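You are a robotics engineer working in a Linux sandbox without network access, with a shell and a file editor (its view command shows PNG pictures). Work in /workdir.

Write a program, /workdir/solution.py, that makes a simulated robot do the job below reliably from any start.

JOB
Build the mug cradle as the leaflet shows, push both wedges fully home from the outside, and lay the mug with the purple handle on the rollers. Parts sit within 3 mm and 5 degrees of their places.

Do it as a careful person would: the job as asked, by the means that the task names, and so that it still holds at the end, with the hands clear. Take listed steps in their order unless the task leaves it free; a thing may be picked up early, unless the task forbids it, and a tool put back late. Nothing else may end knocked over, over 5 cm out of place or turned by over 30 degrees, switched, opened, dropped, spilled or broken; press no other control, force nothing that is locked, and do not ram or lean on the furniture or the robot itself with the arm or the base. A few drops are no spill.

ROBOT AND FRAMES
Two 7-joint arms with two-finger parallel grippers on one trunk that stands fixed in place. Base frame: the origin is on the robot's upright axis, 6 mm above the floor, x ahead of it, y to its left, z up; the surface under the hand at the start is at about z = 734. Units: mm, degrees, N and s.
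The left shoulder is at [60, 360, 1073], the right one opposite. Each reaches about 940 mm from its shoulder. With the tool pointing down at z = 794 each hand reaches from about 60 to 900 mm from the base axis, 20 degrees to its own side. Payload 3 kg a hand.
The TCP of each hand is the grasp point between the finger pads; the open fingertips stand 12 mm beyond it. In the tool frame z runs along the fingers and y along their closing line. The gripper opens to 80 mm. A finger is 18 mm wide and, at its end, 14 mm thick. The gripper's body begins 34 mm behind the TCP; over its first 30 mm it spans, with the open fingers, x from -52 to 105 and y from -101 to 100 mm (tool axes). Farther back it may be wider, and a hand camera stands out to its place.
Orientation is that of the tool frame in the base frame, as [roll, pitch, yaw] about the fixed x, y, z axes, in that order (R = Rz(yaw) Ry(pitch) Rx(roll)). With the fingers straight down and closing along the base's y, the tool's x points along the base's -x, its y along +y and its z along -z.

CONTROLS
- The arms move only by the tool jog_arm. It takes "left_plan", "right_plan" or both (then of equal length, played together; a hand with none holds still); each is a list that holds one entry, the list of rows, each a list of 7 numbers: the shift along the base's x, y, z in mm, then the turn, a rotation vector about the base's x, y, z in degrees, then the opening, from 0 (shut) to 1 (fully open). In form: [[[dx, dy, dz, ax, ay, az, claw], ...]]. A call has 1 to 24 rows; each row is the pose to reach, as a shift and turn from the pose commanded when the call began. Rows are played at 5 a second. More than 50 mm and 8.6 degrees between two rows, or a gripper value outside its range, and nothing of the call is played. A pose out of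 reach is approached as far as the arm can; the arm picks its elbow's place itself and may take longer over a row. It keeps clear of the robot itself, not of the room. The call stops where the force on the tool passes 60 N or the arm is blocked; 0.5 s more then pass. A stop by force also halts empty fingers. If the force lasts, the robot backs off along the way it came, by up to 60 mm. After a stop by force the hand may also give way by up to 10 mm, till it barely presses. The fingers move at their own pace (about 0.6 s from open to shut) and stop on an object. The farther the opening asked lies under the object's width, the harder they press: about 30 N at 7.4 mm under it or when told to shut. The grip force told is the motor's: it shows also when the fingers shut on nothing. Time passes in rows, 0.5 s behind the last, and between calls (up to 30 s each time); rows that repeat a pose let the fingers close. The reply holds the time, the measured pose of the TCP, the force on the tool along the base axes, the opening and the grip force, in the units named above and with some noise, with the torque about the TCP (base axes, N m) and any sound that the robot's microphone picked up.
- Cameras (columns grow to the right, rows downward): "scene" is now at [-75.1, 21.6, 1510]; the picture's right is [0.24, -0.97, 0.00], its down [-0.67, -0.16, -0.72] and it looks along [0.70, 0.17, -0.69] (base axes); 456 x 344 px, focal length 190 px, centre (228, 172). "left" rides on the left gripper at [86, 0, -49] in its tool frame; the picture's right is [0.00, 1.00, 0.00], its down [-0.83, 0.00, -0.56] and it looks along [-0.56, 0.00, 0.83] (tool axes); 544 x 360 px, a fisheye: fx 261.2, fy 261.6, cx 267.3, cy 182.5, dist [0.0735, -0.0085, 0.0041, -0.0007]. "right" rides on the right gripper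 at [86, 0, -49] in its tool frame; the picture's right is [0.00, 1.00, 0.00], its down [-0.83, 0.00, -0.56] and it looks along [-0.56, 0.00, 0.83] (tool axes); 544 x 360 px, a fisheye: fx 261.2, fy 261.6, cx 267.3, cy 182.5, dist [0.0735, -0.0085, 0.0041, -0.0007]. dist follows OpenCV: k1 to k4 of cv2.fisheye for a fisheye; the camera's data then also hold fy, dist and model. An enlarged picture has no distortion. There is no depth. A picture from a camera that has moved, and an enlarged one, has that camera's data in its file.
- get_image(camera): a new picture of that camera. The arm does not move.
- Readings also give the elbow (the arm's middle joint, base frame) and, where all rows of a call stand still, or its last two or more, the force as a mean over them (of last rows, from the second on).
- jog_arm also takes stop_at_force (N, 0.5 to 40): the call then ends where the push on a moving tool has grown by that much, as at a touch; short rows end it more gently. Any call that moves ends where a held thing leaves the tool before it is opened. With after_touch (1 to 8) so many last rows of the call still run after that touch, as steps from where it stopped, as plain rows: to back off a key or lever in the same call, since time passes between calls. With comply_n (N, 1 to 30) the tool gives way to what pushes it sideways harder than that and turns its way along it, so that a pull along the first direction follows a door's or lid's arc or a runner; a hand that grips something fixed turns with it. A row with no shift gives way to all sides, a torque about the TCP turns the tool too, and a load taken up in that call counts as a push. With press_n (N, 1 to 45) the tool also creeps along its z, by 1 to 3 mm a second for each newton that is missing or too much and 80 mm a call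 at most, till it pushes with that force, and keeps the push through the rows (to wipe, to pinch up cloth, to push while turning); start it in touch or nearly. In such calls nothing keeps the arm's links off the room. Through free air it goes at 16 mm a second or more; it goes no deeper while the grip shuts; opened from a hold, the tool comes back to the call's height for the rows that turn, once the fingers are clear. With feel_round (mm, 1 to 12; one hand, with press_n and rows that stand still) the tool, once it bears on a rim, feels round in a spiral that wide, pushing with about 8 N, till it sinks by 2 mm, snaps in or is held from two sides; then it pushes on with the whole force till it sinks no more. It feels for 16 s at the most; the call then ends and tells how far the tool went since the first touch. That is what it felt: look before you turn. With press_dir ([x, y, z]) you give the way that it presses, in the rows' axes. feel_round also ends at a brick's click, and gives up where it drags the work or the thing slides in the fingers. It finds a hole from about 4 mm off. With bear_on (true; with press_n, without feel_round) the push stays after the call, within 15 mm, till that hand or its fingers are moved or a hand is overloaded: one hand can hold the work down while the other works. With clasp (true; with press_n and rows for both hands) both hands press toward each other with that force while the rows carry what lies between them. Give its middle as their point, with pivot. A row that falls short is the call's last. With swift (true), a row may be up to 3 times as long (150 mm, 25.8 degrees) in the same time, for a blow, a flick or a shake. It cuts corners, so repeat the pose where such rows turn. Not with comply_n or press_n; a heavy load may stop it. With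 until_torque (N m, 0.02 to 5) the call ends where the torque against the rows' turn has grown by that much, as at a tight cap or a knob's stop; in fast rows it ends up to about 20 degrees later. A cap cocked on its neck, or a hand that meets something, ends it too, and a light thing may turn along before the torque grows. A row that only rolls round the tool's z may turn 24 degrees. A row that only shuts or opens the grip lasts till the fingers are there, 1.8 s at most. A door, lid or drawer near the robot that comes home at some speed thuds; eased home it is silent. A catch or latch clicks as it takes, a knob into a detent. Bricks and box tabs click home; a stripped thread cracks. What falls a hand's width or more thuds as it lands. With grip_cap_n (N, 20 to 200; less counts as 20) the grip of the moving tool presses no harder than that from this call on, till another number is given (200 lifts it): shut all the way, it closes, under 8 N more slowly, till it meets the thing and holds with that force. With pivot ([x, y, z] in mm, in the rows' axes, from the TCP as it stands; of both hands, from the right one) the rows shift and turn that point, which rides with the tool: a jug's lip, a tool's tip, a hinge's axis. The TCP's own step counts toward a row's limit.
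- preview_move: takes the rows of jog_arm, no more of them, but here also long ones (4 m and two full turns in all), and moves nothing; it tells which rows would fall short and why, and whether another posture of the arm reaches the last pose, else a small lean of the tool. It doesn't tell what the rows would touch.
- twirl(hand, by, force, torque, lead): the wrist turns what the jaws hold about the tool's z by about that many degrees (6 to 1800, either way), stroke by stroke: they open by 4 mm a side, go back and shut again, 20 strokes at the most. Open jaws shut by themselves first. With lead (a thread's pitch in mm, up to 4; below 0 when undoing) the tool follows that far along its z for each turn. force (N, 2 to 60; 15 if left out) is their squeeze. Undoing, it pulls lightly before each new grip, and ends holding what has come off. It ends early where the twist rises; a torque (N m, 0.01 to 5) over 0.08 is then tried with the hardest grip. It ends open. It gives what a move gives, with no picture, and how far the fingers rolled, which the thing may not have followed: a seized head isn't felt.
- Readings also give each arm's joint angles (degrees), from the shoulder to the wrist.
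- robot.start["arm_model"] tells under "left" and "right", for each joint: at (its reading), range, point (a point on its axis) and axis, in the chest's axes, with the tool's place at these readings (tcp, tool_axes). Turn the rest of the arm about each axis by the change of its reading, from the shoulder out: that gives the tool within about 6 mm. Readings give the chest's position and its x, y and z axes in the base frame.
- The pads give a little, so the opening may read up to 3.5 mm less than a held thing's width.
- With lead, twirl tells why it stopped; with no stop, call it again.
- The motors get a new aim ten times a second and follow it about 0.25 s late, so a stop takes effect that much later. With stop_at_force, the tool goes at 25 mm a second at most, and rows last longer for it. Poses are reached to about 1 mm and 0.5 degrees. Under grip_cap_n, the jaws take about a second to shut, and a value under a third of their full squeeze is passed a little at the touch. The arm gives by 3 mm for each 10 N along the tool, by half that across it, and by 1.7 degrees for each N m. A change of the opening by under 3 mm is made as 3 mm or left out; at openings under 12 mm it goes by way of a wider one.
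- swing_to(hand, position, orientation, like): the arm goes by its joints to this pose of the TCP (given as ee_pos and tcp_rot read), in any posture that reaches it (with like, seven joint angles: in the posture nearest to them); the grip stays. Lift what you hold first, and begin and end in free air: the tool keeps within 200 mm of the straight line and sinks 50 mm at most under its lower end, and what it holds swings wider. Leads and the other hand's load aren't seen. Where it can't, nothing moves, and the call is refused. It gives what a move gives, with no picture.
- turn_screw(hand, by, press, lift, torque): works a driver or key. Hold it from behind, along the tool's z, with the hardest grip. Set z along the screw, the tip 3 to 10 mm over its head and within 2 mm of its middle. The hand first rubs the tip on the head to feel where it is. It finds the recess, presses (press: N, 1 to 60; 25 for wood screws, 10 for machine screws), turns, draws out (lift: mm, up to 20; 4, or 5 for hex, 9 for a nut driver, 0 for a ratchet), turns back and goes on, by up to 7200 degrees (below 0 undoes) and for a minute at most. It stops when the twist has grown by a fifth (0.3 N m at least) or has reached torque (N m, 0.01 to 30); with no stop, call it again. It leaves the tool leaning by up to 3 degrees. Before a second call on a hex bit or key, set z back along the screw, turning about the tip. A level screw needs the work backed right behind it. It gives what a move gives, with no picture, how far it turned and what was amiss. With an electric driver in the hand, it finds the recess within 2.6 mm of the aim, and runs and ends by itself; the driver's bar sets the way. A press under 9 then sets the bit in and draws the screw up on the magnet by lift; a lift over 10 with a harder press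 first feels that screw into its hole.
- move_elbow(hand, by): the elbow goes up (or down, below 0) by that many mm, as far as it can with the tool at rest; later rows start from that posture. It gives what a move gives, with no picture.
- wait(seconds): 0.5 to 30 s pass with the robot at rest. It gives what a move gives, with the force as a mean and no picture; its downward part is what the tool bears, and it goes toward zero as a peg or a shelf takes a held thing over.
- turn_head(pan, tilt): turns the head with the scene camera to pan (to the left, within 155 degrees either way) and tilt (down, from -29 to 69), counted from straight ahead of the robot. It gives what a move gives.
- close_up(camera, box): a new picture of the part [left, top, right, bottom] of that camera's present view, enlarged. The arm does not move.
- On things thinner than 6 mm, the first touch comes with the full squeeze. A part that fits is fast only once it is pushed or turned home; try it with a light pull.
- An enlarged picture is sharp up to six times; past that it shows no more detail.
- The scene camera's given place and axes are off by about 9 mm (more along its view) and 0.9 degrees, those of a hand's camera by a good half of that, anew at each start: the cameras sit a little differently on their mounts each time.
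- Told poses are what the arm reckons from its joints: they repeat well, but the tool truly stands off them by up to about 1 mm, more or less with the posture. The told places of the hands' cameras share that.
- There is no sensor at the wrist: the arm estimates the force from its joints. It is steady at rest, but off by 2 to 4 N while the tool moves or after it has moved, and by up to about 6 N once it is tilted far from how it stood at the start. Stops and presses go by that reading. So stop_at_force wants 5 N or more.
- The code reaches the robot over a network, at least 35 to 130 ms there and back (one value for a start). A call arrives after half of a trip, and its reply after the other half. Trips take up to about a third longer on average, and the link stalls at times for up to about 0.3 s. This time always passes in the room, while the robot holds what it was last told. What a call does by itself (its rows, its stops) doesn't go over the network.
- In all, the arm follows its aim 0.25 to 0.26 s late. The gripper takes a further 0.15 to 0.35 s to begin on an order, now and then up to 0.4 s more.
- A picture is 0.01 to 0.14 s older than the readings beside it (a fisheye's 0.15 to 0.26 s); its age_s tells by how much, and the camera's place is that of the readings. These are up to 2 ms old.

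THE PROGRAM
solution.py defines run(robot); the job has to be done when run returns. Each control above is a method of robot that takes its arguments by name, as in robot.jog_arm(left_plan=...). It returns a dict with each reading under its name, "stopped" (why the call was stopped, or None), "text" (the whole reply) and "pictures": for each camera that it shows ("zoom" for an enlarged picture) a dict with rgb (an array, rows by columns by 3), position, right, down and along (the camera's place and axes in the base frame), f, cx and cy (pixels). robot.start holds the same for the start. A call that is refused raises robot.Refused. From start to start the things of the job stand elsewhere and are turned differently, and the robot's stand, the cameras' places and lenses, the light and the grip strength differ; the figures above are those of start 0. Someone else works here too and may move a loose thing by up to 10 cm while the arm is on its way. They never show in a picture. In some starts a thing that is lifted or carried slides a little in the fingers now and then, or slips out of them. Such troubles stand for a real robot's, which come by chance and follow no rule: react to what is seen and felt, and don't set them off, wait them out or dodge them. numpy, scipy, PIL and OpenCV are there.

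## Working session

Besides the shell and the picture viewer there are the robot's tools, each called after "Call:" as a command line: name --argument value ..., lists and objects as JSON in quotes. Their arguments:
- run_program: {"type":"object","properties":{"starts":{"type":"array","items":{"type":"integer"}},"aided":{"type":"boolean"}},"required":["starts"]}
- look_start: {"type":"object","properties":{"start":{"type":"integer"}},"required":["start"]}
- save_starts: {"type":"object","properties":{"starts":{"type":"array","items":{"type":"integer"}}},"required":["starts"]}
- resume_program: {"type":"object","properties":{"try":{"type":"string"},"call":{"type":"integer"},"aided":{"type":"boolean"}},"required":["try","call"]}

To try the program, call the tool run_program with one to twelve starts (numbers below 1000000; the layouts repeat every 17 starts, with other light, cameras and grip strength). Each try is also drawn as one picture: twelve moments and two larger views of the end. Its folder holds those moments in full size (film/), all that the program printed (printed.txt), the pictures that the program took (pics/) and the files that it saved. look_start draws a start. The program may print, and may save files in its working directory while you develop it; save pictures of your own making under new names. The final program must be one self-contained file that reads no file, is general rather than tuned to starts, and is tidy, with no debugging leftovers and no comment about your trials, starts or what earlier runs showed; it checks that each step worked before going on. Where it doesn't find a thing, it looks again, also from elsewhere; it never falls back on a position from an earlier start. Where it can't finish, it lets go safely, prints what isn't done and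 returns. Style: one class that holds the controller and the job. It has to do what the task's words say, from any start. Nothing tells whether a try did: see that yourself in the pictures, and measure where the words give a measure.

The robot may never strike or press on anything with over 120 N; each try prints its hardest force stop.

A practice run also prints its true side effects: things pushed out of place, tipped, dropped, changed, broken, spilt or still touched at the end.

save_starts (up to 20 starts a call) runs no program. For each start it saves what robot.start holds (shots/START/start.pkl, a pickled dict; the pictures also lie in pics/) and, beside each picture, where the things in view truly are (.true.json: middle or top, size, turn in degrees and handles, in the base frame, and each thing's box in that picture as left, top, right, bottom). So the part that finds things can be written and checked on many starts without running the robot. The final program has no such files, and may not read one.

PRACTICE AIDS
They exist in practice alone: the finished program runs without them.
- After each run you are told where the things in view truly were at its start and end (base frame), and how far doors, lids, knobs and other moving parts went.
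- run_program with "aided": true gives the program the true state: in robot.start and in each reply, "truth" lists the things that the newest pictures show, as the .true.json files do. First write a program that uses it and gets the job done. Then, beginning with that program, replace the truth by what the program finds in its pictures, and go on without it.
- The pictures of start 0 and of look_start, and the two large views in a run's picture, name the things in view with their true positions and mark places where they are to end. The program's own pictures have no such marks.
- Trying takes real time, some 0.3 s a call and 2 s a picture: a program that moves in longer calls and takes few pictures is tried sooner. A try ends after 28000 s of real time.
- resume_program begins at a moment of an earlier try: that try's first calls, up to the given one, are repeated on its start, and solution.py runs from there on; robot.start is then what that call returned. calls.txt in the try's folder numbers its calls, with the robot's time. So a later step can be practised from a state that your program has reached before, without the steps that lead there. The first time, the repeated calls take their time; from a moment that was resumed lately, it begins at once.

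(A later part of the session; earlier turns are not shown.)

```bash
cd /workdir && ls && wc -l src/*.py && cat src/g_*.py
```

```text
__pycache__
ba0.py
bench.py
build.py
col.py
dev.py
dims.pkl
dims.py
dims2.py
drops.off
drops.txt
ed.py
exp1.py
exp_core.py
held.sh
hooks.py
lg.sh
lib0.py
lint.py
mont.py
off.py
old
ov.sh
pic.py
pics
runs
shots
solution.py
src
start0
t1.py
t10.py
t11.py
t2.py
t3.py
t4.py
t5.py
t6.py
t7.py
t8.py
t9.py
th.py
tr.py
tr2.py
tr3.py
tr4.py
  170 src/a_geom.py
  114 src/b_shapes.py
  368 src/c_vis.py
  108 src/d_arm.py
  197 src/e_kit.py
  298 src/f_ctl.py
  560 src/g_job.py
 1815 total
    # ------------------------------------------------------------ the places of the parts

    def list_seats(self):
        """The leaflet's steps. A part comes in from `way` (in the base's axes), is lined up `entry` before
        its place and let go `short` of it, and is watched by the other hand from `post`."""
        k, cheek_seats = self.base.scale, []

        def on_cheek(side, x, y, z):
            slot = cheek_seats[side > 0]
            return (slot.part.pose if slot.part else slot.place()) @ shift(x * k, y * k, z * k)

        def between_cheeks(x, z):
            left, right = (on_cheek(side, x, 0, z)[:3, 3] for side in (1, -1))
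            return shift(*(left + right) / 2) @ turn(z=heading(left - right) - 90)

        def seat(name, kind, place, entry, post, variants=((turn(), 0),), short=-0.4, way=Z):
            return SimpleNamespace(name=name, kind=kind, place=place, way=way, entry=entry * k, short=short,
                                   post=post, variants=variants, part=None)

        sides = (("right", -1), ("left", 1))
        axle = NOTCH_FLOOR + AXLE_RADIUS
        mug_axis = axle + np.sqrt((MUG_RADIUS + ROLLER_RADIUS) ** 2 - NOTCH_X ** 2)
        rolls = [(turn(z=yaw) @ turn(x=roll), abs(roll) / 30) for yaw, roll in grid([0, 180], span(36, 4.5))]
        cheek_seats += [seat(name + " cheek", "cheek", lambda s=s: self.base.pose @ shift(SLOT_X * k, s * SLOT_Y * k),
                             19, (85, 26, 330)) for name, s in sides]
        return [
            *cheek_seats,
            *(seat(name + " roller", "roller", lambda s=s: between_cheeks(s * NOTCH_X, axle) @ turn(z=90), 21,
                   (35, 35, 330), rolls, short=7) for name, s in (("rear", 1), ("front", -1))),
            seat("hand rest", "hand rest", lambda: between_cheeks(POST_X, POST_TOP) @ shift(z=(LEDGE - POST_TOP) * k),
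                 33, (55, 26, 350), [(turn(), 0), (turn(z=180), 0)]),
            *(seat(name + " wedge", "wedge",
                   lambda s=s: on_cheek(s, POST_X, s * CHEEK_HALF, EYELET_Z - TONGUE / 2) @ turn(z=-90 * s),
                   28, (20, 18, 260), short=11, way=s * Y) for name, s in sides),
            seat("mug", "mug", lambda: between_cheeks(0, mug_axis) @ frame_of(Z, -X, -Y, [0, MUG_HEIGHT * k / 2, 0]),
                 16, (65, 35, 350))]

    def way_in(self, seat, variant, distance):
        """A part's pose at a distance before its place."""
        return shift(*self.base.pose[:3, :3] @ seat.way * distance) @ seat.place() @ variant

    def nearest_place(self, part, seat, pose, short=0.0):
        pose = self.settled(part, pose)
        places = [self.way_in(seat, variant, short) for variant, _ in seat.variants]
        return pose, min(places, key=lambda place: norm(offset(place, pose)[3:]))

    def off_seat(self, part, seat, pose, short=0.0):
        """By how many mm and degrees a part in this pose misses its place."""
        pose, goal = self.nearest_place(part, seat, pose, short)
        return norm(centre(part, pose) - centre(part, goal)), norm(offset(goal, pose)[3:])

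    # ------------------------------------------------------------ planning

    def free_places(self, part):
        """Poses in which the part might be laid on the board before the cradle, and what speaks against each."""
        spots = grid(np.linspace(self.board.front + 22, -110, 4), span(280, 40), np.arange(0, 360, 30))
        lays = [(resting(part, lay), cost) for lay, cost in part.lays]
        frames = np.array([self.board.pose @ shift(x, y) @ turn(z=yaw) for x, y, yaw in spots])
        return (np.concatenate([frames @ lay for lay, _ in lays]),
                np.concatenate([np.abs(spots[:, 1]) / 1000 + cost for _, cost in lays]))

    def has_room(self, ground, part, pose):
        points = world_cloud(part, pose)
        foot = apply(inverse(self.board.pose), points[points[:, 2] < self.level + 3])
        return above(ground.wide, points) > -0.5 and foot[:, 0].min(initial=0) > self.board.front + 6

    def plan(self, part, seat, away_from=None):
        """The best way to take the part toward its seat: with one grip all the way, or else to a place
        on the board, if possible one from which one grip will do. With `away_from` it has to be such
        a place, well away from that point."""
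        now, then = self.ground(part), self.ground(part, seat=seat)
        own, grips, ends = (np.array([getattr(grip, key) for grip in part.grips]) for key in ("cost", "pose", "end"))
        ways = [([self.way_in(seat, variant, distance) for distance in (seat.entry, seat.short + 2)], cost)
                for variant, cost in seat.variants]
        give = {hand: np.array([grip_costs(then, hand, part, way, own + cost, False) for way, cost in ways])
                for hand in SIDE}
        take, best_give = take_costs(now, part), {hand: give[hand].min(0) for hand in SIDE}
        changes = np.where(np.eye(len(own)), 0, np.where(part.regrips, REGRIP + own[:, None], np.inf))

        def direct(pose):
            if part.name == "hand rest" and pose[2, 2] < 0:
                return copy_of(plan_turn(then, part, pose), action=self.turn_over)
            tips = tipping(part, pose, seat.place())[3::3]
            if any(above(then.fine, world_cloud(part, tip)) < 0 for tip in tips):
                return SimpleNamespace(cost=np.inf)
            onward = {hand: np.where(changes > 0, np.inf, best_give[hand]) for hand in SIDE}
            if tips and is_borne(then, part, tips[-1]):
                onward = {hand: changes + grip_costs(then, hand, part, tips[-1:], best_give[hand], False)
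                          for hand in SIDE}
            plan = cheapest(then, part, [pose, *tips], {hand: onward[hand].min(1) for hand in SIDE}, True)
            last = onward[plan.hand][plan.index].argmin()
            return copy_of(plan, action=self.insert, last_grip=part.grips[last],
                           variant=seat.variants[give[plan.hand][:, last].argmin()][0])

        def least(costs):
            return np.min([(strains[hand] + costs[hand]).min(1) for hand in SIDE], 0)

        best = direct(part.pose) if away_from is None else SimpleNamespace(cost=np.inf)
        if best.cost > DETOUR:
            places, extra = self.free_places(part)
            extra += np.where(norm(places[:, :3, 3] - part.pose[:3, 3]) < 50, 2, 0)
            if away_from is not None:
                extra += np.where(norm(places[:, :3, 3] - away_from) < 150, np.inf, 0)
            strains = {hand: strain(hand, places[:, None] @ grips) for hand in SIDE}
            ahead = least({hand: np.where(ends, own, (changes + best_give[hand]).min(1)) for hand in SIDE})
            relay = {hand: SECOND_DETOUR + own + (strains[hand].T + extra + ahead).min(1) for hand in SIDE}
            bounds = DETOUR + extra + least(take) + np.minimum(np.minimum(ahead, least(relay)), DEAD_END)
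            for i in np.argsort(bounds):
                if bounds[i] >= best.cost - 0.3:
                    break
                if self.has_room(now, part, places[i]) and self.has_room(then, part, places[i]):
                    plan = copy_of(cheapest(now, part, [places[i]], take, False), action=self.lay_down)
                    if np.isfinite(plan.cost):
                        amiss = [shift(3, 3 * way) @ places[i] @ turn(*2 * way * places[i, 2, :3]) for way in (1, -1)]
                        plan.cost += DETOUR + extra[i] + min(max(direct(pose).cost for pose in amiss), DEAD_END,
                                                             cheapest(then, part, amiss, relay, True).cost)
                        best = min(best, plan, key=lambda option: option.cost)
        return best

    def lies_on_base(self, part):
        points = apply(inverse(self.base.pose), world_cloud(part, part.pose)) / part.scale
        return (np.abs(points[:, :2]) < np.subtract(BASE_HALF, 6)).all(1).any()

    def plans(self, seat, wanted):
        """Lists of plans, the most pressing first: for parts that the growing cradle would shut in,
        for the wanted parts, and for parts that stand in the way of those. Grips go before drags."""
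        last, loose = {s.kind: s for s in self.open_seats()}, self.loose_parts()

        def onward(part):
            if part.name == seat.kind:
                return self.plan(part, seat)
            return self.plan(part, last[part.name], away_from=self.base.pose[:3, 3])

        if not self.lies_on_base(wanted[0]):
            yield [onward(part) for part in loose if not ways_to_take(self.ground(part, seat=last[part.name]), part)]
            yield [self.plan_drag(part) for part in loose
                   if len(part.drawn_to) < 4 and not ways_to_take(self.ground(*loose, seat=last[part.name]), part)]
        yield [onward(part) for part in wanted]
        yield [self.plan(other, last[other.name], part.pose[:3, 3]) for part in wanted for other in loose
               if ways_to_take(self.ground(part, other), part) > ways_to_take(self.ground(part), part)]
        yield [self.plan_drag(part) for part in wanted]

    def plan_drag(self, part):
        """The hand, the touch and the shift that bring a part into the open."""
        ground, points = self.ground(part), world_cloud(part, part.pose)
        options, best = [], SimpleNamespace(part=part, cost=np.inf)
        for grips, directions, presses in (option for option in drags(ground, part) if option[0]):
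            touched = copy_of(part, grips=grips, presses=presses)
            costs = take_costs(ground, touched, False)
            for way in (direction * length for direction in directions for length in DRAGS):
                path = [points + share * way for share in np.linspace(0, 1, 7)]
                caught = [np.mean(p[:, 2] < height_at(ground.fine, p) - 2) for p in path]
                x, y, _ = apply(inverse(self.board.pose), path[-1].mean(0))
                if max(caught) < caught[0] + 0.02 and (x > self.board.front + 10 or way[0] > 0):
                    cost = np.hypot(x + 140, y / 4) / 40 + norm(way) / 30 + 20 * caught[-1]
                    cost += 3 * (not ways_to_take(ground, copy_of(part, pose=shift(*way) @ part.pose)))
                    cost += 3 * sum(norm(points.mean(0) + way - goal) < 25 for goal in part.drawn_to)
                    options.append((cost, way, touched, costs))
        for cost, way, touched, costs in sorted(options, key=lambda option: option[0]):
            if cost + np.min(list(costs.values())) < best.cost:
                plan = cheapest(ground, touched, [shift(*way * s) @ part.pose for s in (1, 0.6, 0.3)], costs, False)
                plan = copy_of(plan, part=part, action=self.drag, way=way, presses=touched.presses)
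                plan.cost += cost
                best = min(best, plan, key=lambda option: option.cost)
        return best

    # ------------------------------------------------------------ handling

    def recheck(self, hand, part):
        """Looks at the part from the hand that hovers over it, and finds it anew if it has moved."""
        view, seen = self.zoom(hand, centre(part, part.pose), part.radius + 12), copy_of(part, leeway=np.full(6, 2.0))
        others = [thing for thing in self.known() if thing is not part]
        fit([view], [seen], others)
        moved = centre(part, seen.pose) - centre(part, part.pose)
        if seen.support < 0.55 or norm(moved) > 5 or norm(offset(part.pose, seen.pose)[3:]) > 5:
            self.lose(part)
            raise Setback(f"the {part.name} is no longer where it was")
        sight = centre(part, seen.pose) - eye(view)[:3, 3]
        part.pose = shift(*-sight * moved[2] / sight[2]) @ seen.pose

    def lose(self, part):
        """Forgets a part's pose, but not where to look for it first."""
        part.last_seen = centre(part, self.pose_of(part))
        part.pose = part.holder = None
        part.last_seen[2] = height_at(self.ground().fine, part.last_seen[None])[0] + part.colour_height
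        self.overviews = []

    def take(self, hand, part, grip):
        if part.heavy or grip.end:
            self.park(OTHER[hand])
        self.jaws[hand] = grip.width + SLACK_TO_TAKE
        if not self.travel(hand, part.pose @ grip.pose @ shift(z=-HOVER)):
            grip.cost += 3
            raise Setback(f"the {hand} hand does not get to the {part.name}")
        self.recheck(hand, part)
        target = part.pose @ grip.pose
        self.move(hand, target @ shift(z=-28))
        if not self.move(hand, target, stop_at_force=8):
            if norm(offset(target, self.tool(hand))[:3]) > 2.5:
                for other in part.grips:
                    other.cost += 3 * (lowest_point(part, other) < lowest_point(part, grip) + 1) + 3 * (other is grip)
                self.move(hand, target @ shift(z=-HOVER))
                self.lose(part)
                raise Setback(f"the fingers do not get round the {part.name}")
            self.move(hand, shift(z=1) @ self.aim[hand])
        self.set_jaws(hand, 0)
        part.pose, part.holder, part.grip, self.overviews = inverse(grip.pose), hand, grip, []
        opening = self.state[hand + "_opening"]
        if abs(opening - grip.width) < 4 and not part.heavy:
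            self.move(hand, shift(z=30) @ self.aim[hand], 12)
            self.watch_held(part, [hand])
        # The pads close further when a part has slid down to their tips.
        if abs(opening - grip.width) >= 4 or self.state[hand + "_opening"] < opening - 0.6:
            self.move(hand, target, stop_at_force=6)
            self.let_go(part)
            self.lose(part)
            raise Setback(f"the fingers have no good hold of the {part.name}")

    def let_go(self, part):
        hand = part.holder
        part.pose, part.holder = self.tool(hand) @ part.pose, None
        self.set_jaws(hand, min(80.0, self.state[hand + "_opening"] + SLACK_TO_LEAVE))
        self.move(hand, shift(z=45) @ self.aim[hand], 15)

    def carry(self, part, pose):
        if not self.travel(part.holder, pose @ inverse(part.pose)):
            part.grip.cost += 3
            part.plan.retries = 0
            raise Setback(f"the {part.holder} hand does not get there")

    def ease(self, part, pose, **options):
        """Moves the held part slowly and straight to a pose."""
        return self.move(part.holder, pose @ inverse(part.pose), 8, **options)

    def fit_held(self, views, part):
        """Measures how the part sits in the fingers. It can slide and turn between them; the mug can also roll."""
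< truncated lines 292-321 >
...       frames = [inverse(self.base.pose) @ thing.pose for thing in members]
        shapes = [placed(t.shape, frame_of(*f[:3, :3].T, f[:3, 3] / t.scale)) for t, f in zip(members, frames)]
        return copy_of(self.base, shape=joined(*shapes), members=members, frames=frames,
                       leeway=np.array([5, 5, 0.02, 0.01, 0.01, 3]))

    def fit_cradle(self, views, *held):
        """Measures the base, the parts on it and a held part anew: the base stands loose, and the parts have play."""
        cradle, others = self.cradle(), [thing for thing in self.known()[1:] if not thing.seat]
        options = [copy_of(cradle), copy_of(cradle)]
        for option, reach in zip(options, (3, 10)):
            fit(views, [option], others, (reach, 0.5 * reach, 1.5, 0.8))
        cradle = max(options, key=lambda option: option.support)
        if cradle.support < 0.45:
            raise Setback("the cradle is no longer as it was")
        self.base.pose, fitted = cradle.pose, [copy_of(cradle, shape=self.base.shape)]
        for part, frame in zip(cradle.members[1:], cradle.frames[1:]):
            part.pose, place = self.nearest_place(part, part.seat, cradle.pose @ frame)
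            fitted.append(copy_of(part, anchor=place, leeway=np.array([0.3, 0.3, 0.2, 0.4, 0.4, 0.4])))
        for part in held:
            self.fit_held(views, part)
            fitted.append(copy_of(part, leeway=np.full(6, 0.5)))
        fit(views, fitted, [thing for thing in others if not thing.holder], (2, 1.2, 0.8, 0.5))
        for thing, seen in zip([*cradle.members, *held], fitted):
            thing.pose, thing.support = seen.pose, seen.support

    def lower(self, part):
        """Lets the held part sink until it rests on what is under it."""
        hand, ground, tool = part.holder, self.ground(), self.aim[part.holder]
        sink = min(above(ground.fine, world_cloud(part, tool @ part.pose)),
                   headroom(ground, hand, tool, part.grip.width))
        self.move(hand, shift(z=-sink) @ tool, stop_at_force=6)

    def put_down(self, part, place):
        tips = tipping(part, place, self.pose_of(part))[::-1]
        self.carry(part, shift(z=25) @ (tips[0] if tips else place))
        if tips:
            self.play(part.holder, [pose @ inverse(part.pose) for pose in tips], stop_at_force=12)
        self.watch_held(part, [part.holder])
        self.lower(part)
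        self.let_go(part)
        self.lose(part)

    def lay_down(self, plan):
        if self.has_room(self.ground(), plan.part, plan.place):
            self.put_down(plan.part, plan.place)
        else:
            self.set_aside(plan.part)

    def turn_over(self, plan):
        part, plan.retries = plan.part, 0
        tools = [pose @ inverse(part.pose) for pose in plan.poses]
        if not (self.move(plan.hand, tools[0]) and self.play(plan.hand, tools[1:19])
                and self.play(plan.hand, tools[19:])):
            self.watch_held(part, [plan.hand])
            raise Setback("it could not be turned over")
        self.let_go(part)
        self.lose(part)
        part.last_seen = centre(part, plan.place)

    def measure(self, part):
        """Looks at a part on or near the cradle from both hands; returns its pose."""
        views = [self.zoom(hand, centre(part, self.pose_of(part)), part.radius + 38) for hand in SIDE]
        self.fit_cradle(views, *[part] * bool(part.holder))
        return self.pose_of(part)

    def enter(self, part, seat, variant):
        """Lines the held part up and leads it in; backs out again if it does not get there."""
        for _ in range(3):
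            self.ease(part, self.way_in(seat, variant, seat.entry))
            if norm(offset(self.measure(part), self.way_in(seat, variant, seat.entry))) < 2:
                break
        self.ease(part, self.way_in(seat, variant, seat.entry - 2.5))
        before = self.aim[part.holder]
        self.ease(part, self.way_in(seat, variant, seat.short), stop_at_force=7)
        try:
            miss, twist = self.off_seat(part, seat, self.measure(part), seat.short)
        except Setback:
            miss = twist = np.inf
        if miss > 2 or twist > 4:
            self.move(part.holder, shift(*self.base.pose[:3, :3] @ seat.way * 6) @ before, 8)
        return miss <= 2 and twist <= 4

    def push_home(self, wedge, seat):
        """Pushes a wedge in with one finger while the other one backs the tenon."""
        k, hand_costs = wedge.scale, dict.fromkeys(SIDE, 0.0)
        width = (WEDGE_HEAD + 2 * CHEEK_HALF) * k
        grips = pinches([width / 2 - WEDGE_HEAD * k, 0, 14 * k], X, -Z, width, 4, span(30, 10))
        plan = cheapest(self.ground(wedge), copy_of(wedge, grips=grips), [seat.place()], hand_costs, True)
        if np.isinf(plan.cost):
            raise Setback("no hand gets to it to push it home")
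        target = seat.place() @ plan.grip.pose
        self.jaws[plan.hand] = width + 40
        self.travel(plan.hand, shift(z=25) @ target)
        if self.move(plan.hand, target, stop_at_force=6):
            self.set_jaws(plan.hand, 0)
            wedge.pose = self.way_in(seat, turn(), max(self.state[plan.hand + "_opening"] - width, 0))
            self.set_jaws(plan.hand, width + 40)
        self.move(plan.hand, shift(z=45) @ target, 15)

    def drag(self, plan):
        """Shifts a part that no grip gets at into the open, with the shut fingertips; its neighbours may move along."""
        part, hand = plan.part, plan.hand
        touch, middle = part.pose @ plan.grip.pose, world_cloud(part, part.pose).mean(0)
        part.drawn_to = [*part.drawn_to, middle + plan.way]
        self.jaws[hand] = 0
        if self.travel(hand, shift(z=15) @ touch):
            self.move(hand, shift(z=-7 * plan.presses) @ touch, 3, stop_at_force=5)
            self.move(hand, shift(z=-1.5 * plan.presses) @ self.aim[hand])
            self.move(hand, shift(*plan.way) @ self.aim[hand], 8, stop_at_force=15)
            self.move(hand, shift(z=30) @ self.aim[hand], 10)
        for other in self.loose_parts():
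            if norm(centre(other, other.pose) - middle) < part.radius + other.radius:
                self.lose(other)

    def regrip(self, part, grip, lay):
        """Lets the mug down, lying like `lay`, and swings the hand round its handle without leaving it."""
        hand, pose = part.holder, self.pose_of(part)
        if angle(pose[2, :3], lay[2, :3]) > 6 or not is_borne(self.ground(), part, pose):
            self.carry(part, shift(z=25) @ self.nearest_free_place(part, [(lay, 0)]))
        self.lower(part)
        pose = self.pose_of(part)
        self.set_jaws(hand, grip.width + SLACK_TO_LEAVE)
        self.move(hand, pose @ grip.pose, stop_at_force=15)
        part.pose, part.grip = inverse(self.tool(hand)) @ pose, grip
        self.set_jaws(hand, 0)

    def approach(self, part, seat, variant):
        """Carries a part over the cradle, and lets it down once the other hand has seen where that stands."""
        watcher = OTHER[part.holder]
        entry, inside, outside = (self.way_in(seat, variant, d) for d in (seat.entry, seat.short, seat.entry + 16))
        over = shift(z=16) @ outside
        self.carry(part, over)
        self.face(watcher, world_cloud(part, entry)[::4], *seat.post,
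                  clear_of=[pose @ inverse(part.pose) for pose in (entry, inside, shift(z=45) @ inside, outside, over)])
        self.fit_cradle([self.zoom(watcher, self.base.pose[:3, 3] + 35 * Z, 165)])
        self.watch_held(part, SIDE)
        self.carry(part, self.way_in(seat, variant, seat.entry + 16))

    def insert(self, plan):
        part, hand, seat, variant = plan.part, plan.hand, plan.seat, plan.variant
        tips = tipping(part, self.pose_of(part), seat.place())
        if tips and not self.play(hand, [pose @ inverse(part.pose) for pose in tips]):
            plan.retries = 0
            self.watch_held(part, [hand])
        if part.heavy and norm(turn_of(part.pose @ plan.last_grip.pose)) > 4:
            self.regrip(part, plan.last_grip, seat.place())
        self.approach(part, seat, variant)
        for _ in range(4):
            self.measure(part)
            if self.enter(part, seat, variant):
                break
        else:
            raise Setback("it does not go in")
        self.let_go(part)
        part.pose = shift(z=-seat.short * seat.way[2]) @ part.pose
        self.finish(part, seat)

    def finish(self, part, seat):
        if seat.kind == "wedge":
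            self.push_home(part, seat)
        part.seat, seat.part = seat, part
        self.measure(part)
        if not self.holds(seat, 0.5):
            raise Setback("it does not sit in its place")

    def holds(self, seat, least_support):
        """Whether a part, just measured, sits in its place. If not, its step counts as not done."""
        part = seat.part
        miss, twist = self.off_seat(part, seat, part.pose)
        least_support, least_to_keep = (0.6, 0.3) if seat.kind == "wedge" else (least_support, 0.75)
        if part.support < least_support or miss > 2.5 or twist > 4:
            part.seat = seat.part = None
            if part.support < least_to_keep:
                self.lose(part)
        return seat.part is not None

    def survey(self):
        """Looks the cradle over, wherever it stands now; tells whether all its parts sit in their places.
        The rollers cannot be seen under the mug, but its place tells theirs."""
        for radius, swing in ((165, 0), (260, 0), (165, 25), (260, -25)):
            views = self.look_round(self.base.pose[:3, 3] + 35 * Z, radius, swing)
            cradle, reach = self.cradle(), span(radius - 150, 4)
            found = likeliest(views, cradle, [cradle.pose @ turn(z=yaw) for yaw in span(45, 3)],
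                              grid(reach, reach, [0]), 3)
            for guess in [cradle, *found]:
                fit(views, [guess])
            best = max([cradle, *found], key=lambda guess: guess.support)
            if best.support > 0.55:
                for thing, frame in zip(cradle.members, cradle.frames):
                    thing.pose = best.pose @ frame
                self.fit_cradle(views)
                covered = {"roller"} if self.seats[-1].part else set()
                return all([self.holds(seat, 0.35) for seat in self.seats if seat.part and seat.kind not in covered])
        raise Setback("the cradle cannot be made out")

    def nearest_free_place(self, part, lays):
        """Where a held part can be laid with its grip. A lying mug must not be able to roll off the board's front."""
        hand, ground, pose = part.holder, self.ground(), self.pose_of(part)
        places, costs = self.free_places(copy_of(part, lays=lays))
        tools = places @ inverse(part.pose)
        costs += strain(hand, tools) + norm(places[:, :3, 3] - pose[:3, 3]) / 200
        costs += 10 * part.heavy * np.abs(places[:, 1, 2])
        for i in np.argsort(costs)[:np.isfinite(costs).sum()]:
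            if (self.has_room(ground, part, places[i])
                    and headroom(ground, hand, tools[i], part.grip.width + SLACK_TO_LEAVE) > -3):
                return places[i]
        raise Setback(f"there is no room to lay the {part.name} down")

    def set_aside(self, part):
        self.put_down(part, self.nearest_free_place(part, [*part.lays, (self.pose_of(part), 10)]))

    # ------------------------------------------------------------ the job

    def advance(self, seat):
        """Takes the next step toward filling a seat."""
        for part in self.things:
            if part.holder and part.plan.seat is seat and part.plan.retries > 0:
                part.plan.retries -= 1
                return part.plan.action(part.plan)
            if part.holder:
                self.set_aside(part)
        self.find_missing(seat.kind)
        own = [part for part in self.loose_parts() if part.name == seat.kind]
        for part in own:
            miss, twist = self.off_seat(part, seat, part.pose)
            if (miss < 20 and twist < 15) if seat.kind == "wedge" else (miss < 2.5 and twist < 4):
                self.face("left", part.pose[None, :3, 3], *seat.post)
                return self.finish(part, seat)
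        wanted = [part for part in self.loose_parts() if self.lies_on_base(part)] or own
        for plans in self.plans(seat, wanted):
            if plans := [plan for plan in plans if np.isfinite(plan.cost)]:
                plan = min(plans, key=lambda p: p.cost + norm(p.part.pose[:3, 3] - seat.place()[:3, 3]) / 200)
                if plan.action == self.drag:
                    return self.drag(plan)
                plan.part.plan = copy_of(plan, seat=seat, retries=2 if plan.part.heavy else 1)
                self.take(plan.hand, plan.part, plan.grip)
                return plan.action(plan.part.plan)
        for part in wanted:
            self.lose(part)
        raise Setback(f"there is no way to take the {wanted[0].name}")

    def mount(self, seat):
        """Works on a seat until it is filled, or until an earlier one has come undone."""
        in_order, setbacks = True, []
        for _ in range(16):
            try:
                if not in_order:
                    self.survey()
                    in_order = True
                if seat.part or seat is not self.open_seats()[0]:
                    return
                self.advance(seat)
                if seat.part:
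                    return
            except Setback as setback:
                print(f"{seat.name}: {setback}")
                in_order, setbacks = False, [*setbacks, str(setback)]
                if setbacks.count(str(setback)) > 3:
                    break
        raise Setback(f"the {seat.name} could not be put in place")

    def loose_parts(self):
        kinds = {seat.kind for seat in self.open_seats()}
        return [part for part in self.known() if part.name in kinds and not part.seat]

    def open_seats(self):
        return [seat for seat in self.seats if not seat.part]

    def withdraw(self):
        """Lays down whatever the hands still hold, and takes them clear."""
        for hand in SIDE:
            for _ in range(3):
                with suppress(Setback):
                    if self.load(hand):
                        self.set_aside(self.load(hand))
                    self.park(hand)
                    break

    def build(self):
        try:
            self.take_stock()
            self.seats = self.list_seats()
            for _ in range(2 * len(self.seats)):
                if not self.open_seats() and self.survey():
                    break
                self.mount(self.open_seats()[0])
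        except Setback as setback:
            print(setback)
        self.withdraw()
        undone = [seat.name for seat in self.open_seats()] if self.seats else ["all steps"]
        print("Not done: " + ", ".join(undone) if undone else "The cradle is built and the mug lies on it.")


def run(robot):
    CradleBuilder(robot).build()
```

```bash
cd /workdir && sed -n 228,268p src/g_job.py; cat src/f_ctl.py
```

```text
            part.plan.retries = 0
            raise Setback(f"the {part.holder} hand does not get there")

    def ease(self, part, pose, **options):
        """Moves the held part slowly and straight to a pose."""
        return self.move(part.holder, pose @ inverse(part.pose), 8, **options)

    def fit_held(self, views, part):
        """Measures how the part sits in the fingers. It can slide and turn between them; the mug can also roll."""
        closing, tool = np.abs(part.pose[1, :3]), views[0].tools[part.holder]
        others = [thing for thing in self.known() if thing is not part]

        def fitted(pose, reach):
            held = copy_of(part, pose=pose, leeway=np.r_[5 - 4.5 * closing, 1 + 9 * closing] + 4 * part.heavy)
            fit(views, [held], others, (reach, 0.6 * reach, 1.2, 0.6))
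            judge(views, held, others)
            return held

        options = [fitted(part.pose, 2), fitted(part.pose, 6)]
        if max(option.support for option in options) < 0.8:
            poses = [tool @ turn(y=swing) @ turn(*part.pose[:3, 2] * roll) @ part.pose
                     for swing, roll in grid(span(48, 4), span(24 * part.heavy, 4))]
            reach = span(18 * len(views), part.grain)
            options += [fitted(inverse(tool) @ guess.pose, 3)
                        for guess in likeliest(views, part, poses, grid(reach, [0], reach) @ tool[:3, :3].T, 3)]
        best = max(options, key=lambda option: option.score)
        if best.support < 0.5:
            raise Setback(f"the {part.name} cannot be made out in the fingers")
        part.pose = best.pose

    def watch_held(self, part, hands):
        """Looks whether the part has slid in the fingers, as far as these hands' cameras show it."""
        with suppress(Setback):
            self.fit_held([self.zoom(hand, centre(part, self.pose_of(part)), part.radius + 20) for hand in hands], part)

    def cradle(self):
        """The base with the parts that are on it, as one thing."""
        members = [self.base, *(seat.part for seat in self.seats if seat.part)]
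        frames = [inverse(self.base.pose) @ thing.pose for thing in members]
        shapes = [placed(t.shape, frame_of(*f[:3, :3].T, f[:3, 3] / t.scale)) for t, f in zip(members, frames)]
        return copy_of(self.base, shape=joined(*shapes), members=members, frames=frames,
# ---------------------------------------------------------------- the controller and the job

class Setback(Exception):
    """A step did not work out."""


class CradleBuilder:
    def __init__(self, robot):
        self.robot, self.state = robot, robot.start
        self.aim = {hand: self.tool(hand) for hand in SIDE}
        self.jaws = dict.fromkeys(SIDE, 80.0)
        self.cameras = {}
        for hand in SIDE:
            camera = SimpleNamespace(name=hand, error=np.zeros(6), leeway=np.array([5, 5, 6, 0.6, 0.6, 0.6]),
                                     shake=np.array([0.4, 0.4, 0.4, 0.04, 0.04, 0.04]))
            camera.whole_view = make_view(robot.start["pictures"][hand], camera)
            camera.mount = inverse(self.tool(hand)) @ camera.whole_view.told
            self.cameras[hand] = camera
        self.level = TABLE_LEVEL + BOARD_THICK
        self.base = self.board = None
        self.things, self.seats, self.overviews = [], [], []

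    # ------------------------------------------------------------ moving

    def tool(self, hand):
        axes = Rotation.from_euler("xyz", self.state[hand + "_tcp_rot"], degrees=True).as_matrix()
        return frame_of(*axes.T, self.state[hand + "_ee_pos"])

    def known(self):
        return [thing for thing in self.things if thing.pose is not None]

    def load(self, hand):
        return next((thing for thing in self.things if thing.holder == hand), None)

    def pose_of(self, thing):
        return self.tool(thing.holder) @ thing.pose if thing.holder else thing.pose

    def ground(self, *without, seat=None):
        """Height charts of what is on the table: as it is now, or as it will be when it is a seat's turn."""
        earlier = list(takewhile(lambda s: s is not seat, self.open_seats())) if seat else []
        samples, gone = {thing.name: thing for thing in self.things}, {s.kind for s in earlier}
        staying = [t for t in self.known()
                   if not t.holder and (t.seat or t.name not in gone) and all(t is not w for w in without)]
        return ground_of(staying + [copy_of(samples[s.kind], pose=s.place()) for s in earlier],
                         self.level - BOARD_THICK)

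    def play(self, hand, poses, **options):
        """Sends a hand through the poses in one call; tells whether it arrived."""
        begin = self.aim[hand]
        rows = [np.r_[pose[:3, 3] - begin[:3, 3], turn_of(pose @ inverse(begin)), self.jaws[hand] / 80].tolist()
                for pose in poses]
        try:
            self.state = self.robot.jog_arm(**{hand + "_plan": [rows]}, **options)
        except self.robot.Refused as refusal:
            raise Setback(f"a move of the {hand} hand was refused: {refusal}") from refusal
        cut_short = bool(self.state["stopped"]) or "out of reach" in self.state["text"]
        if not self.state["stopped"] and not is_near(poses[-1], self.tool(hand)):
            self.state = self.robot.wait(seconds=1.5)
        arrived = not self.state["stopped"] and is_near(poses[-1], self.tool(hand))
        held_back = not cut_short and norm(self.state[hand + "_ft_force"]) > 10
        self.aim[hand] = displaced(poses[-1], offset(poses[-1], self.tool(hand))
                                   * (0 if held_back else 0.3 if arrived else 1))
        for part in self.things:
            if part.holder and self.state[part.holder + "_opening"] < max(part.grip.width - 5, 2):
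                self.lose(part)
                raise Setback(f"the {part.name} has slipped out of the fingers")
        return arrived

    def move(self, hand, end, pace=45, **options):
        for _ in range(4):
            poses = route(hand, self.aim[hand], end, pace)
            if len(poses) < 24:
                return self.play(hand, [*poses, end], **options)
            if not self.play(hand, poses[:20], **options) and self.state["stopped"]:
                break
        return False

    def set_jaws(self, hand, opening):
        self.jaws[hand] = opening
        self.play(hand, [self.aim[hand]] * 3)

    def clear_height(self, hand, poses):
        """The height at which a hand, with what it holds, clears everything at all these poses."""
        ground, load = self.ground(), self.load(hand)
        return max(pose[2, 3] + 18 - min(headroom(ground, hand, pose, self.state[hand + "_opening"]),
                                         above(ground.wide, world_cloud(load, pose @ load.pose)) if load else np.inf)
                   for pose in poses)

    def fly(self, hand, end, make_room=True):
        """Takes a hand up, over everything and down to a pose; close to the work it comes down by feel."""
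        level = self.clear_height(hand, [self.aim[hand], *route(hand, self.aim[hand], end, 12)])
        up, over = (shift(z=max(0, level - pose[2, 3])) @ pose for pose in (self.aim[hand], end))
        if make_room and arm_gap(hand, [up, *route(hand, up, over, 25), end], [self.aim[OTHER[hand]]]) < 10:
            self.park(OTHER[hand])
        arrived = True
        for stop, options in ((up, {}), (over, {}), (end, {"stop_at_force": 15})):
            if norm(offset(self.aim[hand], stop)) > 1.5:
                arrived = self.move(hand, stop, 25 if self.load(hand) else 45, **options)
                if self.state["stopped"]:
                    raise Setback(f"the {hand} hand was stopped on its way")
        return arrived

    def travel(self, hand, end, make_room=True):
        """Flies a hand to a pose. An empty one whose arm has wound itself up comes again by way of its park."""
        arrived = self.fly(hand, end, make_room)
        if not self.load(hand) and abs(self.state[hand + "_joint angles"][2]) > (75 if arrived else 35):
            self.park(hand)
            arrived = self.fly(hand, end, make_room)
        return arrived

    def park(self, hand):
        """Takes a hand out of the way, and sets its elbow upright. A loaded hand stays over the board."""
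        if self.load(hand):
            spot = frame_of(*self.aim[hand][:3, :3].T, apply(self.board.pose, [-120, 300 * SIDE[hand], 170]))
            spot[2, 3] = max(spot[2, 3], self.clear_height(hand, [spot]) + 20)
            self.fly(hand, spot, make_room=False)
            return
        self.fly(hand, tool_pose([420, 500 * SIDE[hand], self.level + 280], -30 * SIDE[hand]), make_room=False)
        if abs(self.state[hand + "_joint angles"][2]) > 8:
            with suppress(self.robot.Refused):
                self.state = self.robot.swing_to(hand=hand, position=self.state[hand + "_ee_pos"],
                                                 orientation=self.state[hand + "_tcp_rot"], like=PARK_POSTURE)
                self.aim[hand] = self.tool(hand)

    # ------------------------------------------------------------ looking

    def picture(self, hand, box=None):
        reply = self.robot.close_up(camera=hand, box=box) if box else self.robot.get_image(camera=hand)
        view = make_view(reply["pictures"]["zoom" if box else hand], self.cameras[hand])
        view.tools = {arm: self.tool(arm) for arm in SIDE}
        view.screens = [s for arm in SIDE for s in hand_screens(view.tools[arm], self.state[arm + "_opening"])]
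        return view

    def zoom(self, hand, point, radius):
        """An enlarged picture of what lies within `radius` of a point."""
        view = self.cameras[hand].whole_view
        view.told = self.tool(hand) @ self.cameras[hand].mount
        middle = np.clip(project(view, point), 20, view.size - 20)
        half = radius * view.focal[0] / norm(point - view.told[:3, 3])
        corners = np.clip([middle - half, middle + half], 0, view.size)
        return self.picture(hand, np.int32(corners).ravel().tolist())

    def face(self, hand, points, azimuth, elevation, distance, clear_of=None):
        """Brings a hand's camera to a free place near the one asked for, from which the points can be seen.
        The azimuth counts from the robot's front toward the hand's own side. The other hand makes room,
        unless `clear_of` lists poses that it is to take."""
        options = grid(azimuth + span(75, 15), [18, 26, 35, 45, 55, 65, 78],
                       distance * np.array([0.8, 1, 1.2, 1.45, 1.75]))
        eyes = points.mean(0) + [d * apply(turn(z=-SIDE[hand] * a) @ turn(y=e), -X) for a, e, d in options]
        poses = np.array([tool_pose(place, -SIDE[hand] * a, 58 - e) @ shift(*-self.cameras[hand].mount[:3, 3])
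                          for place, (a, e, _) in zip(eyes, options)])
        costs = np.abs(options - [azimuth, elevation, distance]) @ [1 / 25, 1 / 15, 1 / 70] + strain(hand, poses) / 4
        screens = [(t.shape, t.pose, t.scale) for t in self.known() if not t.holder]
        screens += hand_screens(clear_of[0], self.state[OTHER[hand] + "_opening"]) if clear_of else []
        ground, best = self.ground(), (np.inf, None)
        for i in np.argsort(costs):
            if costs[i] >= best[0]:
                break
            if (poses[i][2, 3] > self.level + 150 and headroom(ground, hand, poses[i], 80) > 20
                    and (not clear_of or arm_gap(hand, [poses[i]], clear_of) > 20)):
                best = min(best, (costs[i] + 8 * hidden(eyes[i], points, screens).mean(), i))
        if best[1] is None:
            raise Setback(f"the {hand} hand has no place to look from")
        self.jaws[hand] = 80.0
        self.travel(hand, poses[best[1]], make_room=not clear_of)

    def look_round(self, spot, radius, swing=0):
        """Views of a spot by the nearer of the free hands: one from above and two from the sides."""
        hand = min((arm for arm in SIDE if not self.load(arm)), key=lambda arm: norm(spot - shoulder(arm)))
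        ahead, views = swing - SIDE[hand] * heading(spot - shoulder(hand)), []
        for azimuth, elevation in ((0, 78), (-35, 45), (45, 45)):
            self.face(hand, spot + np.c_[circle(8) * min(radius / 3, 40), np.zeros(8)], ahead + azimuth, elevation,
                      max(270, 1.6 * radius))
            views.append(self.zoom(hand, spot, radius))
        return views

    def overlook(self, turn_number):
        """Whole pictures of the table from both hands; each turn looks from other places."""
        x, y, yaw = [(610, 230, 0), (660, 300, 55), (560, 190, -15)][turn_number % 3]
        for hand in sorted(SIDE, key=lambda arm: SIDE[arm] * self.aim[arm][1, 3]):
            if not self.load(hand):
                self.jaws[hand] = 80.0
                self.travel(hand, tool_pose([x, y * SIDE[hand], self.level + 320], -yaw * SIDE[hand], -4))
                self.overviews.append(self.picture(hand))

    def examine(self, thing, spot, swing=0):
        """Searches for the thing round a spot from close by; tells whether it is there."""
        views = self.look_round(spot, thing.radius + thing.spread + 8, swing)
        best = search(views, thing, spot, self.ground(), self.known())
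        if best.score > thing.least_score:
            thing.pose = self.settled(thing, best.pose)
        return thing.pose is not None

    def settled(self, thing, pose):
        """The pose set down on the board or the table if it all but rests there; a roller's z is turned up."""
        if thing.name == "roller":
            pose = pose @ turn(x=heading([pose[2, 2], -pose[2, 1]]))
        gaps = self.level - np.array([0, BOARD_THICK]) + (resting(thing, pose) - pose)[2, 3]
        return shift(z=gaps[np.abs(gaps) < 2.5].sum()) @ pose

    def find(self, thing):
        """Looks for a thing where it last was, then all over the table, and again from other places."""
        for turn_number, swing in enumerate((0, 25, -25)):
            if thing.last_seen is not None and self.examine(thing, thing.last_seen, swing):
                return
            if turn_number or not self.overviews:
                self.overlook(turn_number)
            for spot in patches(self.overviews, thing, self.ground(), self.known(), 2 + turn_number):
                if self.examine(thing, spot, swing):
                    return
        raise Setback(f"the {thing.name} is nowhere to be seen")

    # ------------------------------------------------------------ taking stock

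    def centre_camera(self, hand):
        """Measures where a hand's camera sits from the finger pads that it sees; returns views and pads."""
        camera, errors = self.cameras[hand], grid(span(13, 1), span(13, 1), span(22, 2))
        camera.error = np.zeros(6)
        views = [copy_of(self.picture(hand, [left, 215, left + 130, 345]), screens=[]) for left in (312, 95)]
        pads = [make_thing("pad", pad_shape(side), pose=shift(y=side * self.state[hand + "_opening"] / 2),
                           holder=hand, leeway=np.array([0.05, 0.15, 0.05, 0.02, 0.02, 0.02])) for side in FINGERS]
        scores, tries = sum(on_edges(view, pad, -errors @ view.told[:3, :3].T) for view, pad in zip(views, pads)), []
        for error in errors[np.argsort(-scores)[:6]]:
            camera.error, fitted = np.r_[error, 0, 0, 0], [copy_of(pad) for pad in pads]
            fit(views, fitted, reaches=(3, 1.5, 0.8, 0.4), calibrate=True)
            tries.append((min(pad.support for pad in fitted), camera.error))
        camera.error = max(tries, key=lambda entry: entry[0])[1]
        return views, pads

    def calibrate(self, hand, base, pad_views, pads):
        """Fits a hand's camera, the base and the kit's size to new views; returns the base and the views."""
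        views, camera, tries = [], self.cameras[hand], []
        for place in ((-5, 65, 380), (80, 50, 310), (25, 38, 330)):
            self.face(hand, base.pose[None, :3, 3], *place)
            views.append(self.zoom(hand, base.pose[:3, 3], 150))
            if place[1] > 45:
                self.overviews.append(self.picture(hand))
        error = camera.error
        for guess in guesses(views, base, base.pose[:3, 3], self.level + span(24, 4), 4):
            camera.error = error
            fit(views + pad_views, [guess, *pads], reaches=(9, 7, 5, 3, 1.5, 0.8), calibrate=True, rescale=True)
            tries.append((guess, camera.error))
        base, camera.error = max(tries, key=lambda entry: entry[0].support)
        return base, views

    def find_base(self):
        spots = grid(np.mean(WORK_AREA[0]) + span(180, 90), span(360, 90))
        for turn_number in range(3):
            self.overlook(turn_number)
            (left_views, left_pads), (right_views, right_pads) = (self.centre_camera(hand) for hand in SIDE)
            base = make_base()
            base = max((guesses(self.overviews[-2:], base, spot, self.level + span(16, 8), 1)[0] for spot in spots),
                       key=lambda guess: guess.score)
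            base, from_left = self.calibrate("left", base, left_views, left_pads)
            base, from_right = self.calibrate("right", base, right_views, right_pads)
            fit(from_left + from_right + left_views + right_views, [base, *left_pads, *right_pads],
                calibrate=True, rescale=True)
            if base.support > 0.65:
                return base
        raise Setback("the cradle's base is nowhere to be seen")

    def board_reach(self, outward, distances, places):
        """How far the board reaches from the base's middle: to where its grey gives way to the table's wood."""
        flat = distances[:, None, None] * outward + places[:, None] * np.abs(np.cross(outward, Z))
        points = apply(self.base.pose, flat - BASE_HEIGHT * self.base.scale * Z)
        steps = []
        for view in self.overviews:
            pixels = project(view, points)
            warmth = np.log(read_at(view.rgb, pixels) + 4) @ [0.6, 0.4, -1]
            steps.append(np.median(np.gradient(warmth, axis=0) * within(view, pixels), axis=1))
        return distances[np.convolve(np.sum(steps, 0), np.hanning(7), "same").argmax()]

    def take_stock(self):
        self.base = self.find_base()
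        k, pose = self.base.scale, self.base.pose
        self.level = pose[2, 3] - BASE_HEIGHT * k
        front = self.board_reach(-X, np.arange(170.0, 240), span(300, 10))
        left, right = (self.board_reach(way, np.arange(330.0, 450), span(110, 10) - 60) for way in (Y, -Y))
        self.board = make_thing("board", painted(box(-front, 125, -right, left, -BOARD_THICK, 0), WHITE),
                                pose=pose @ shift(z=-BASE_HEIGHT * k), front=-front)
        leaflet = make_thing("leaflet", painted(box(165, 400, -350, 350, 0, 260), WHITE), pose=self.board.pose)
        self.things = [self.base, self.board, leaflet]
        rack, cheeks = make_rack(k), [make_cheek(k), make_cheek(k)]
        self.find(rack)
        for cheek, place in zip(cheeks, rack.places):
            cheek.pose = rack.pose @ shift(*place)
        self.things += [make_thing(rack.name, rack.solid, k, pose=rack.pose), *cheeks]
        for make in (make_mug, make_rest, make_roller, make_roller, make_wedge, make_wedge):
            self.things.append(make(k))
        self.find_missing()

    def find_missing(self, needed=None):
        """Looks for all that is missing. Parts that are not needed yet may come to light later."""
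        for thing in self.things:
            if thing.pose is None:
                with suppress(*[Setback] * (thing.name != needed)):
                    self.find(thing)
```

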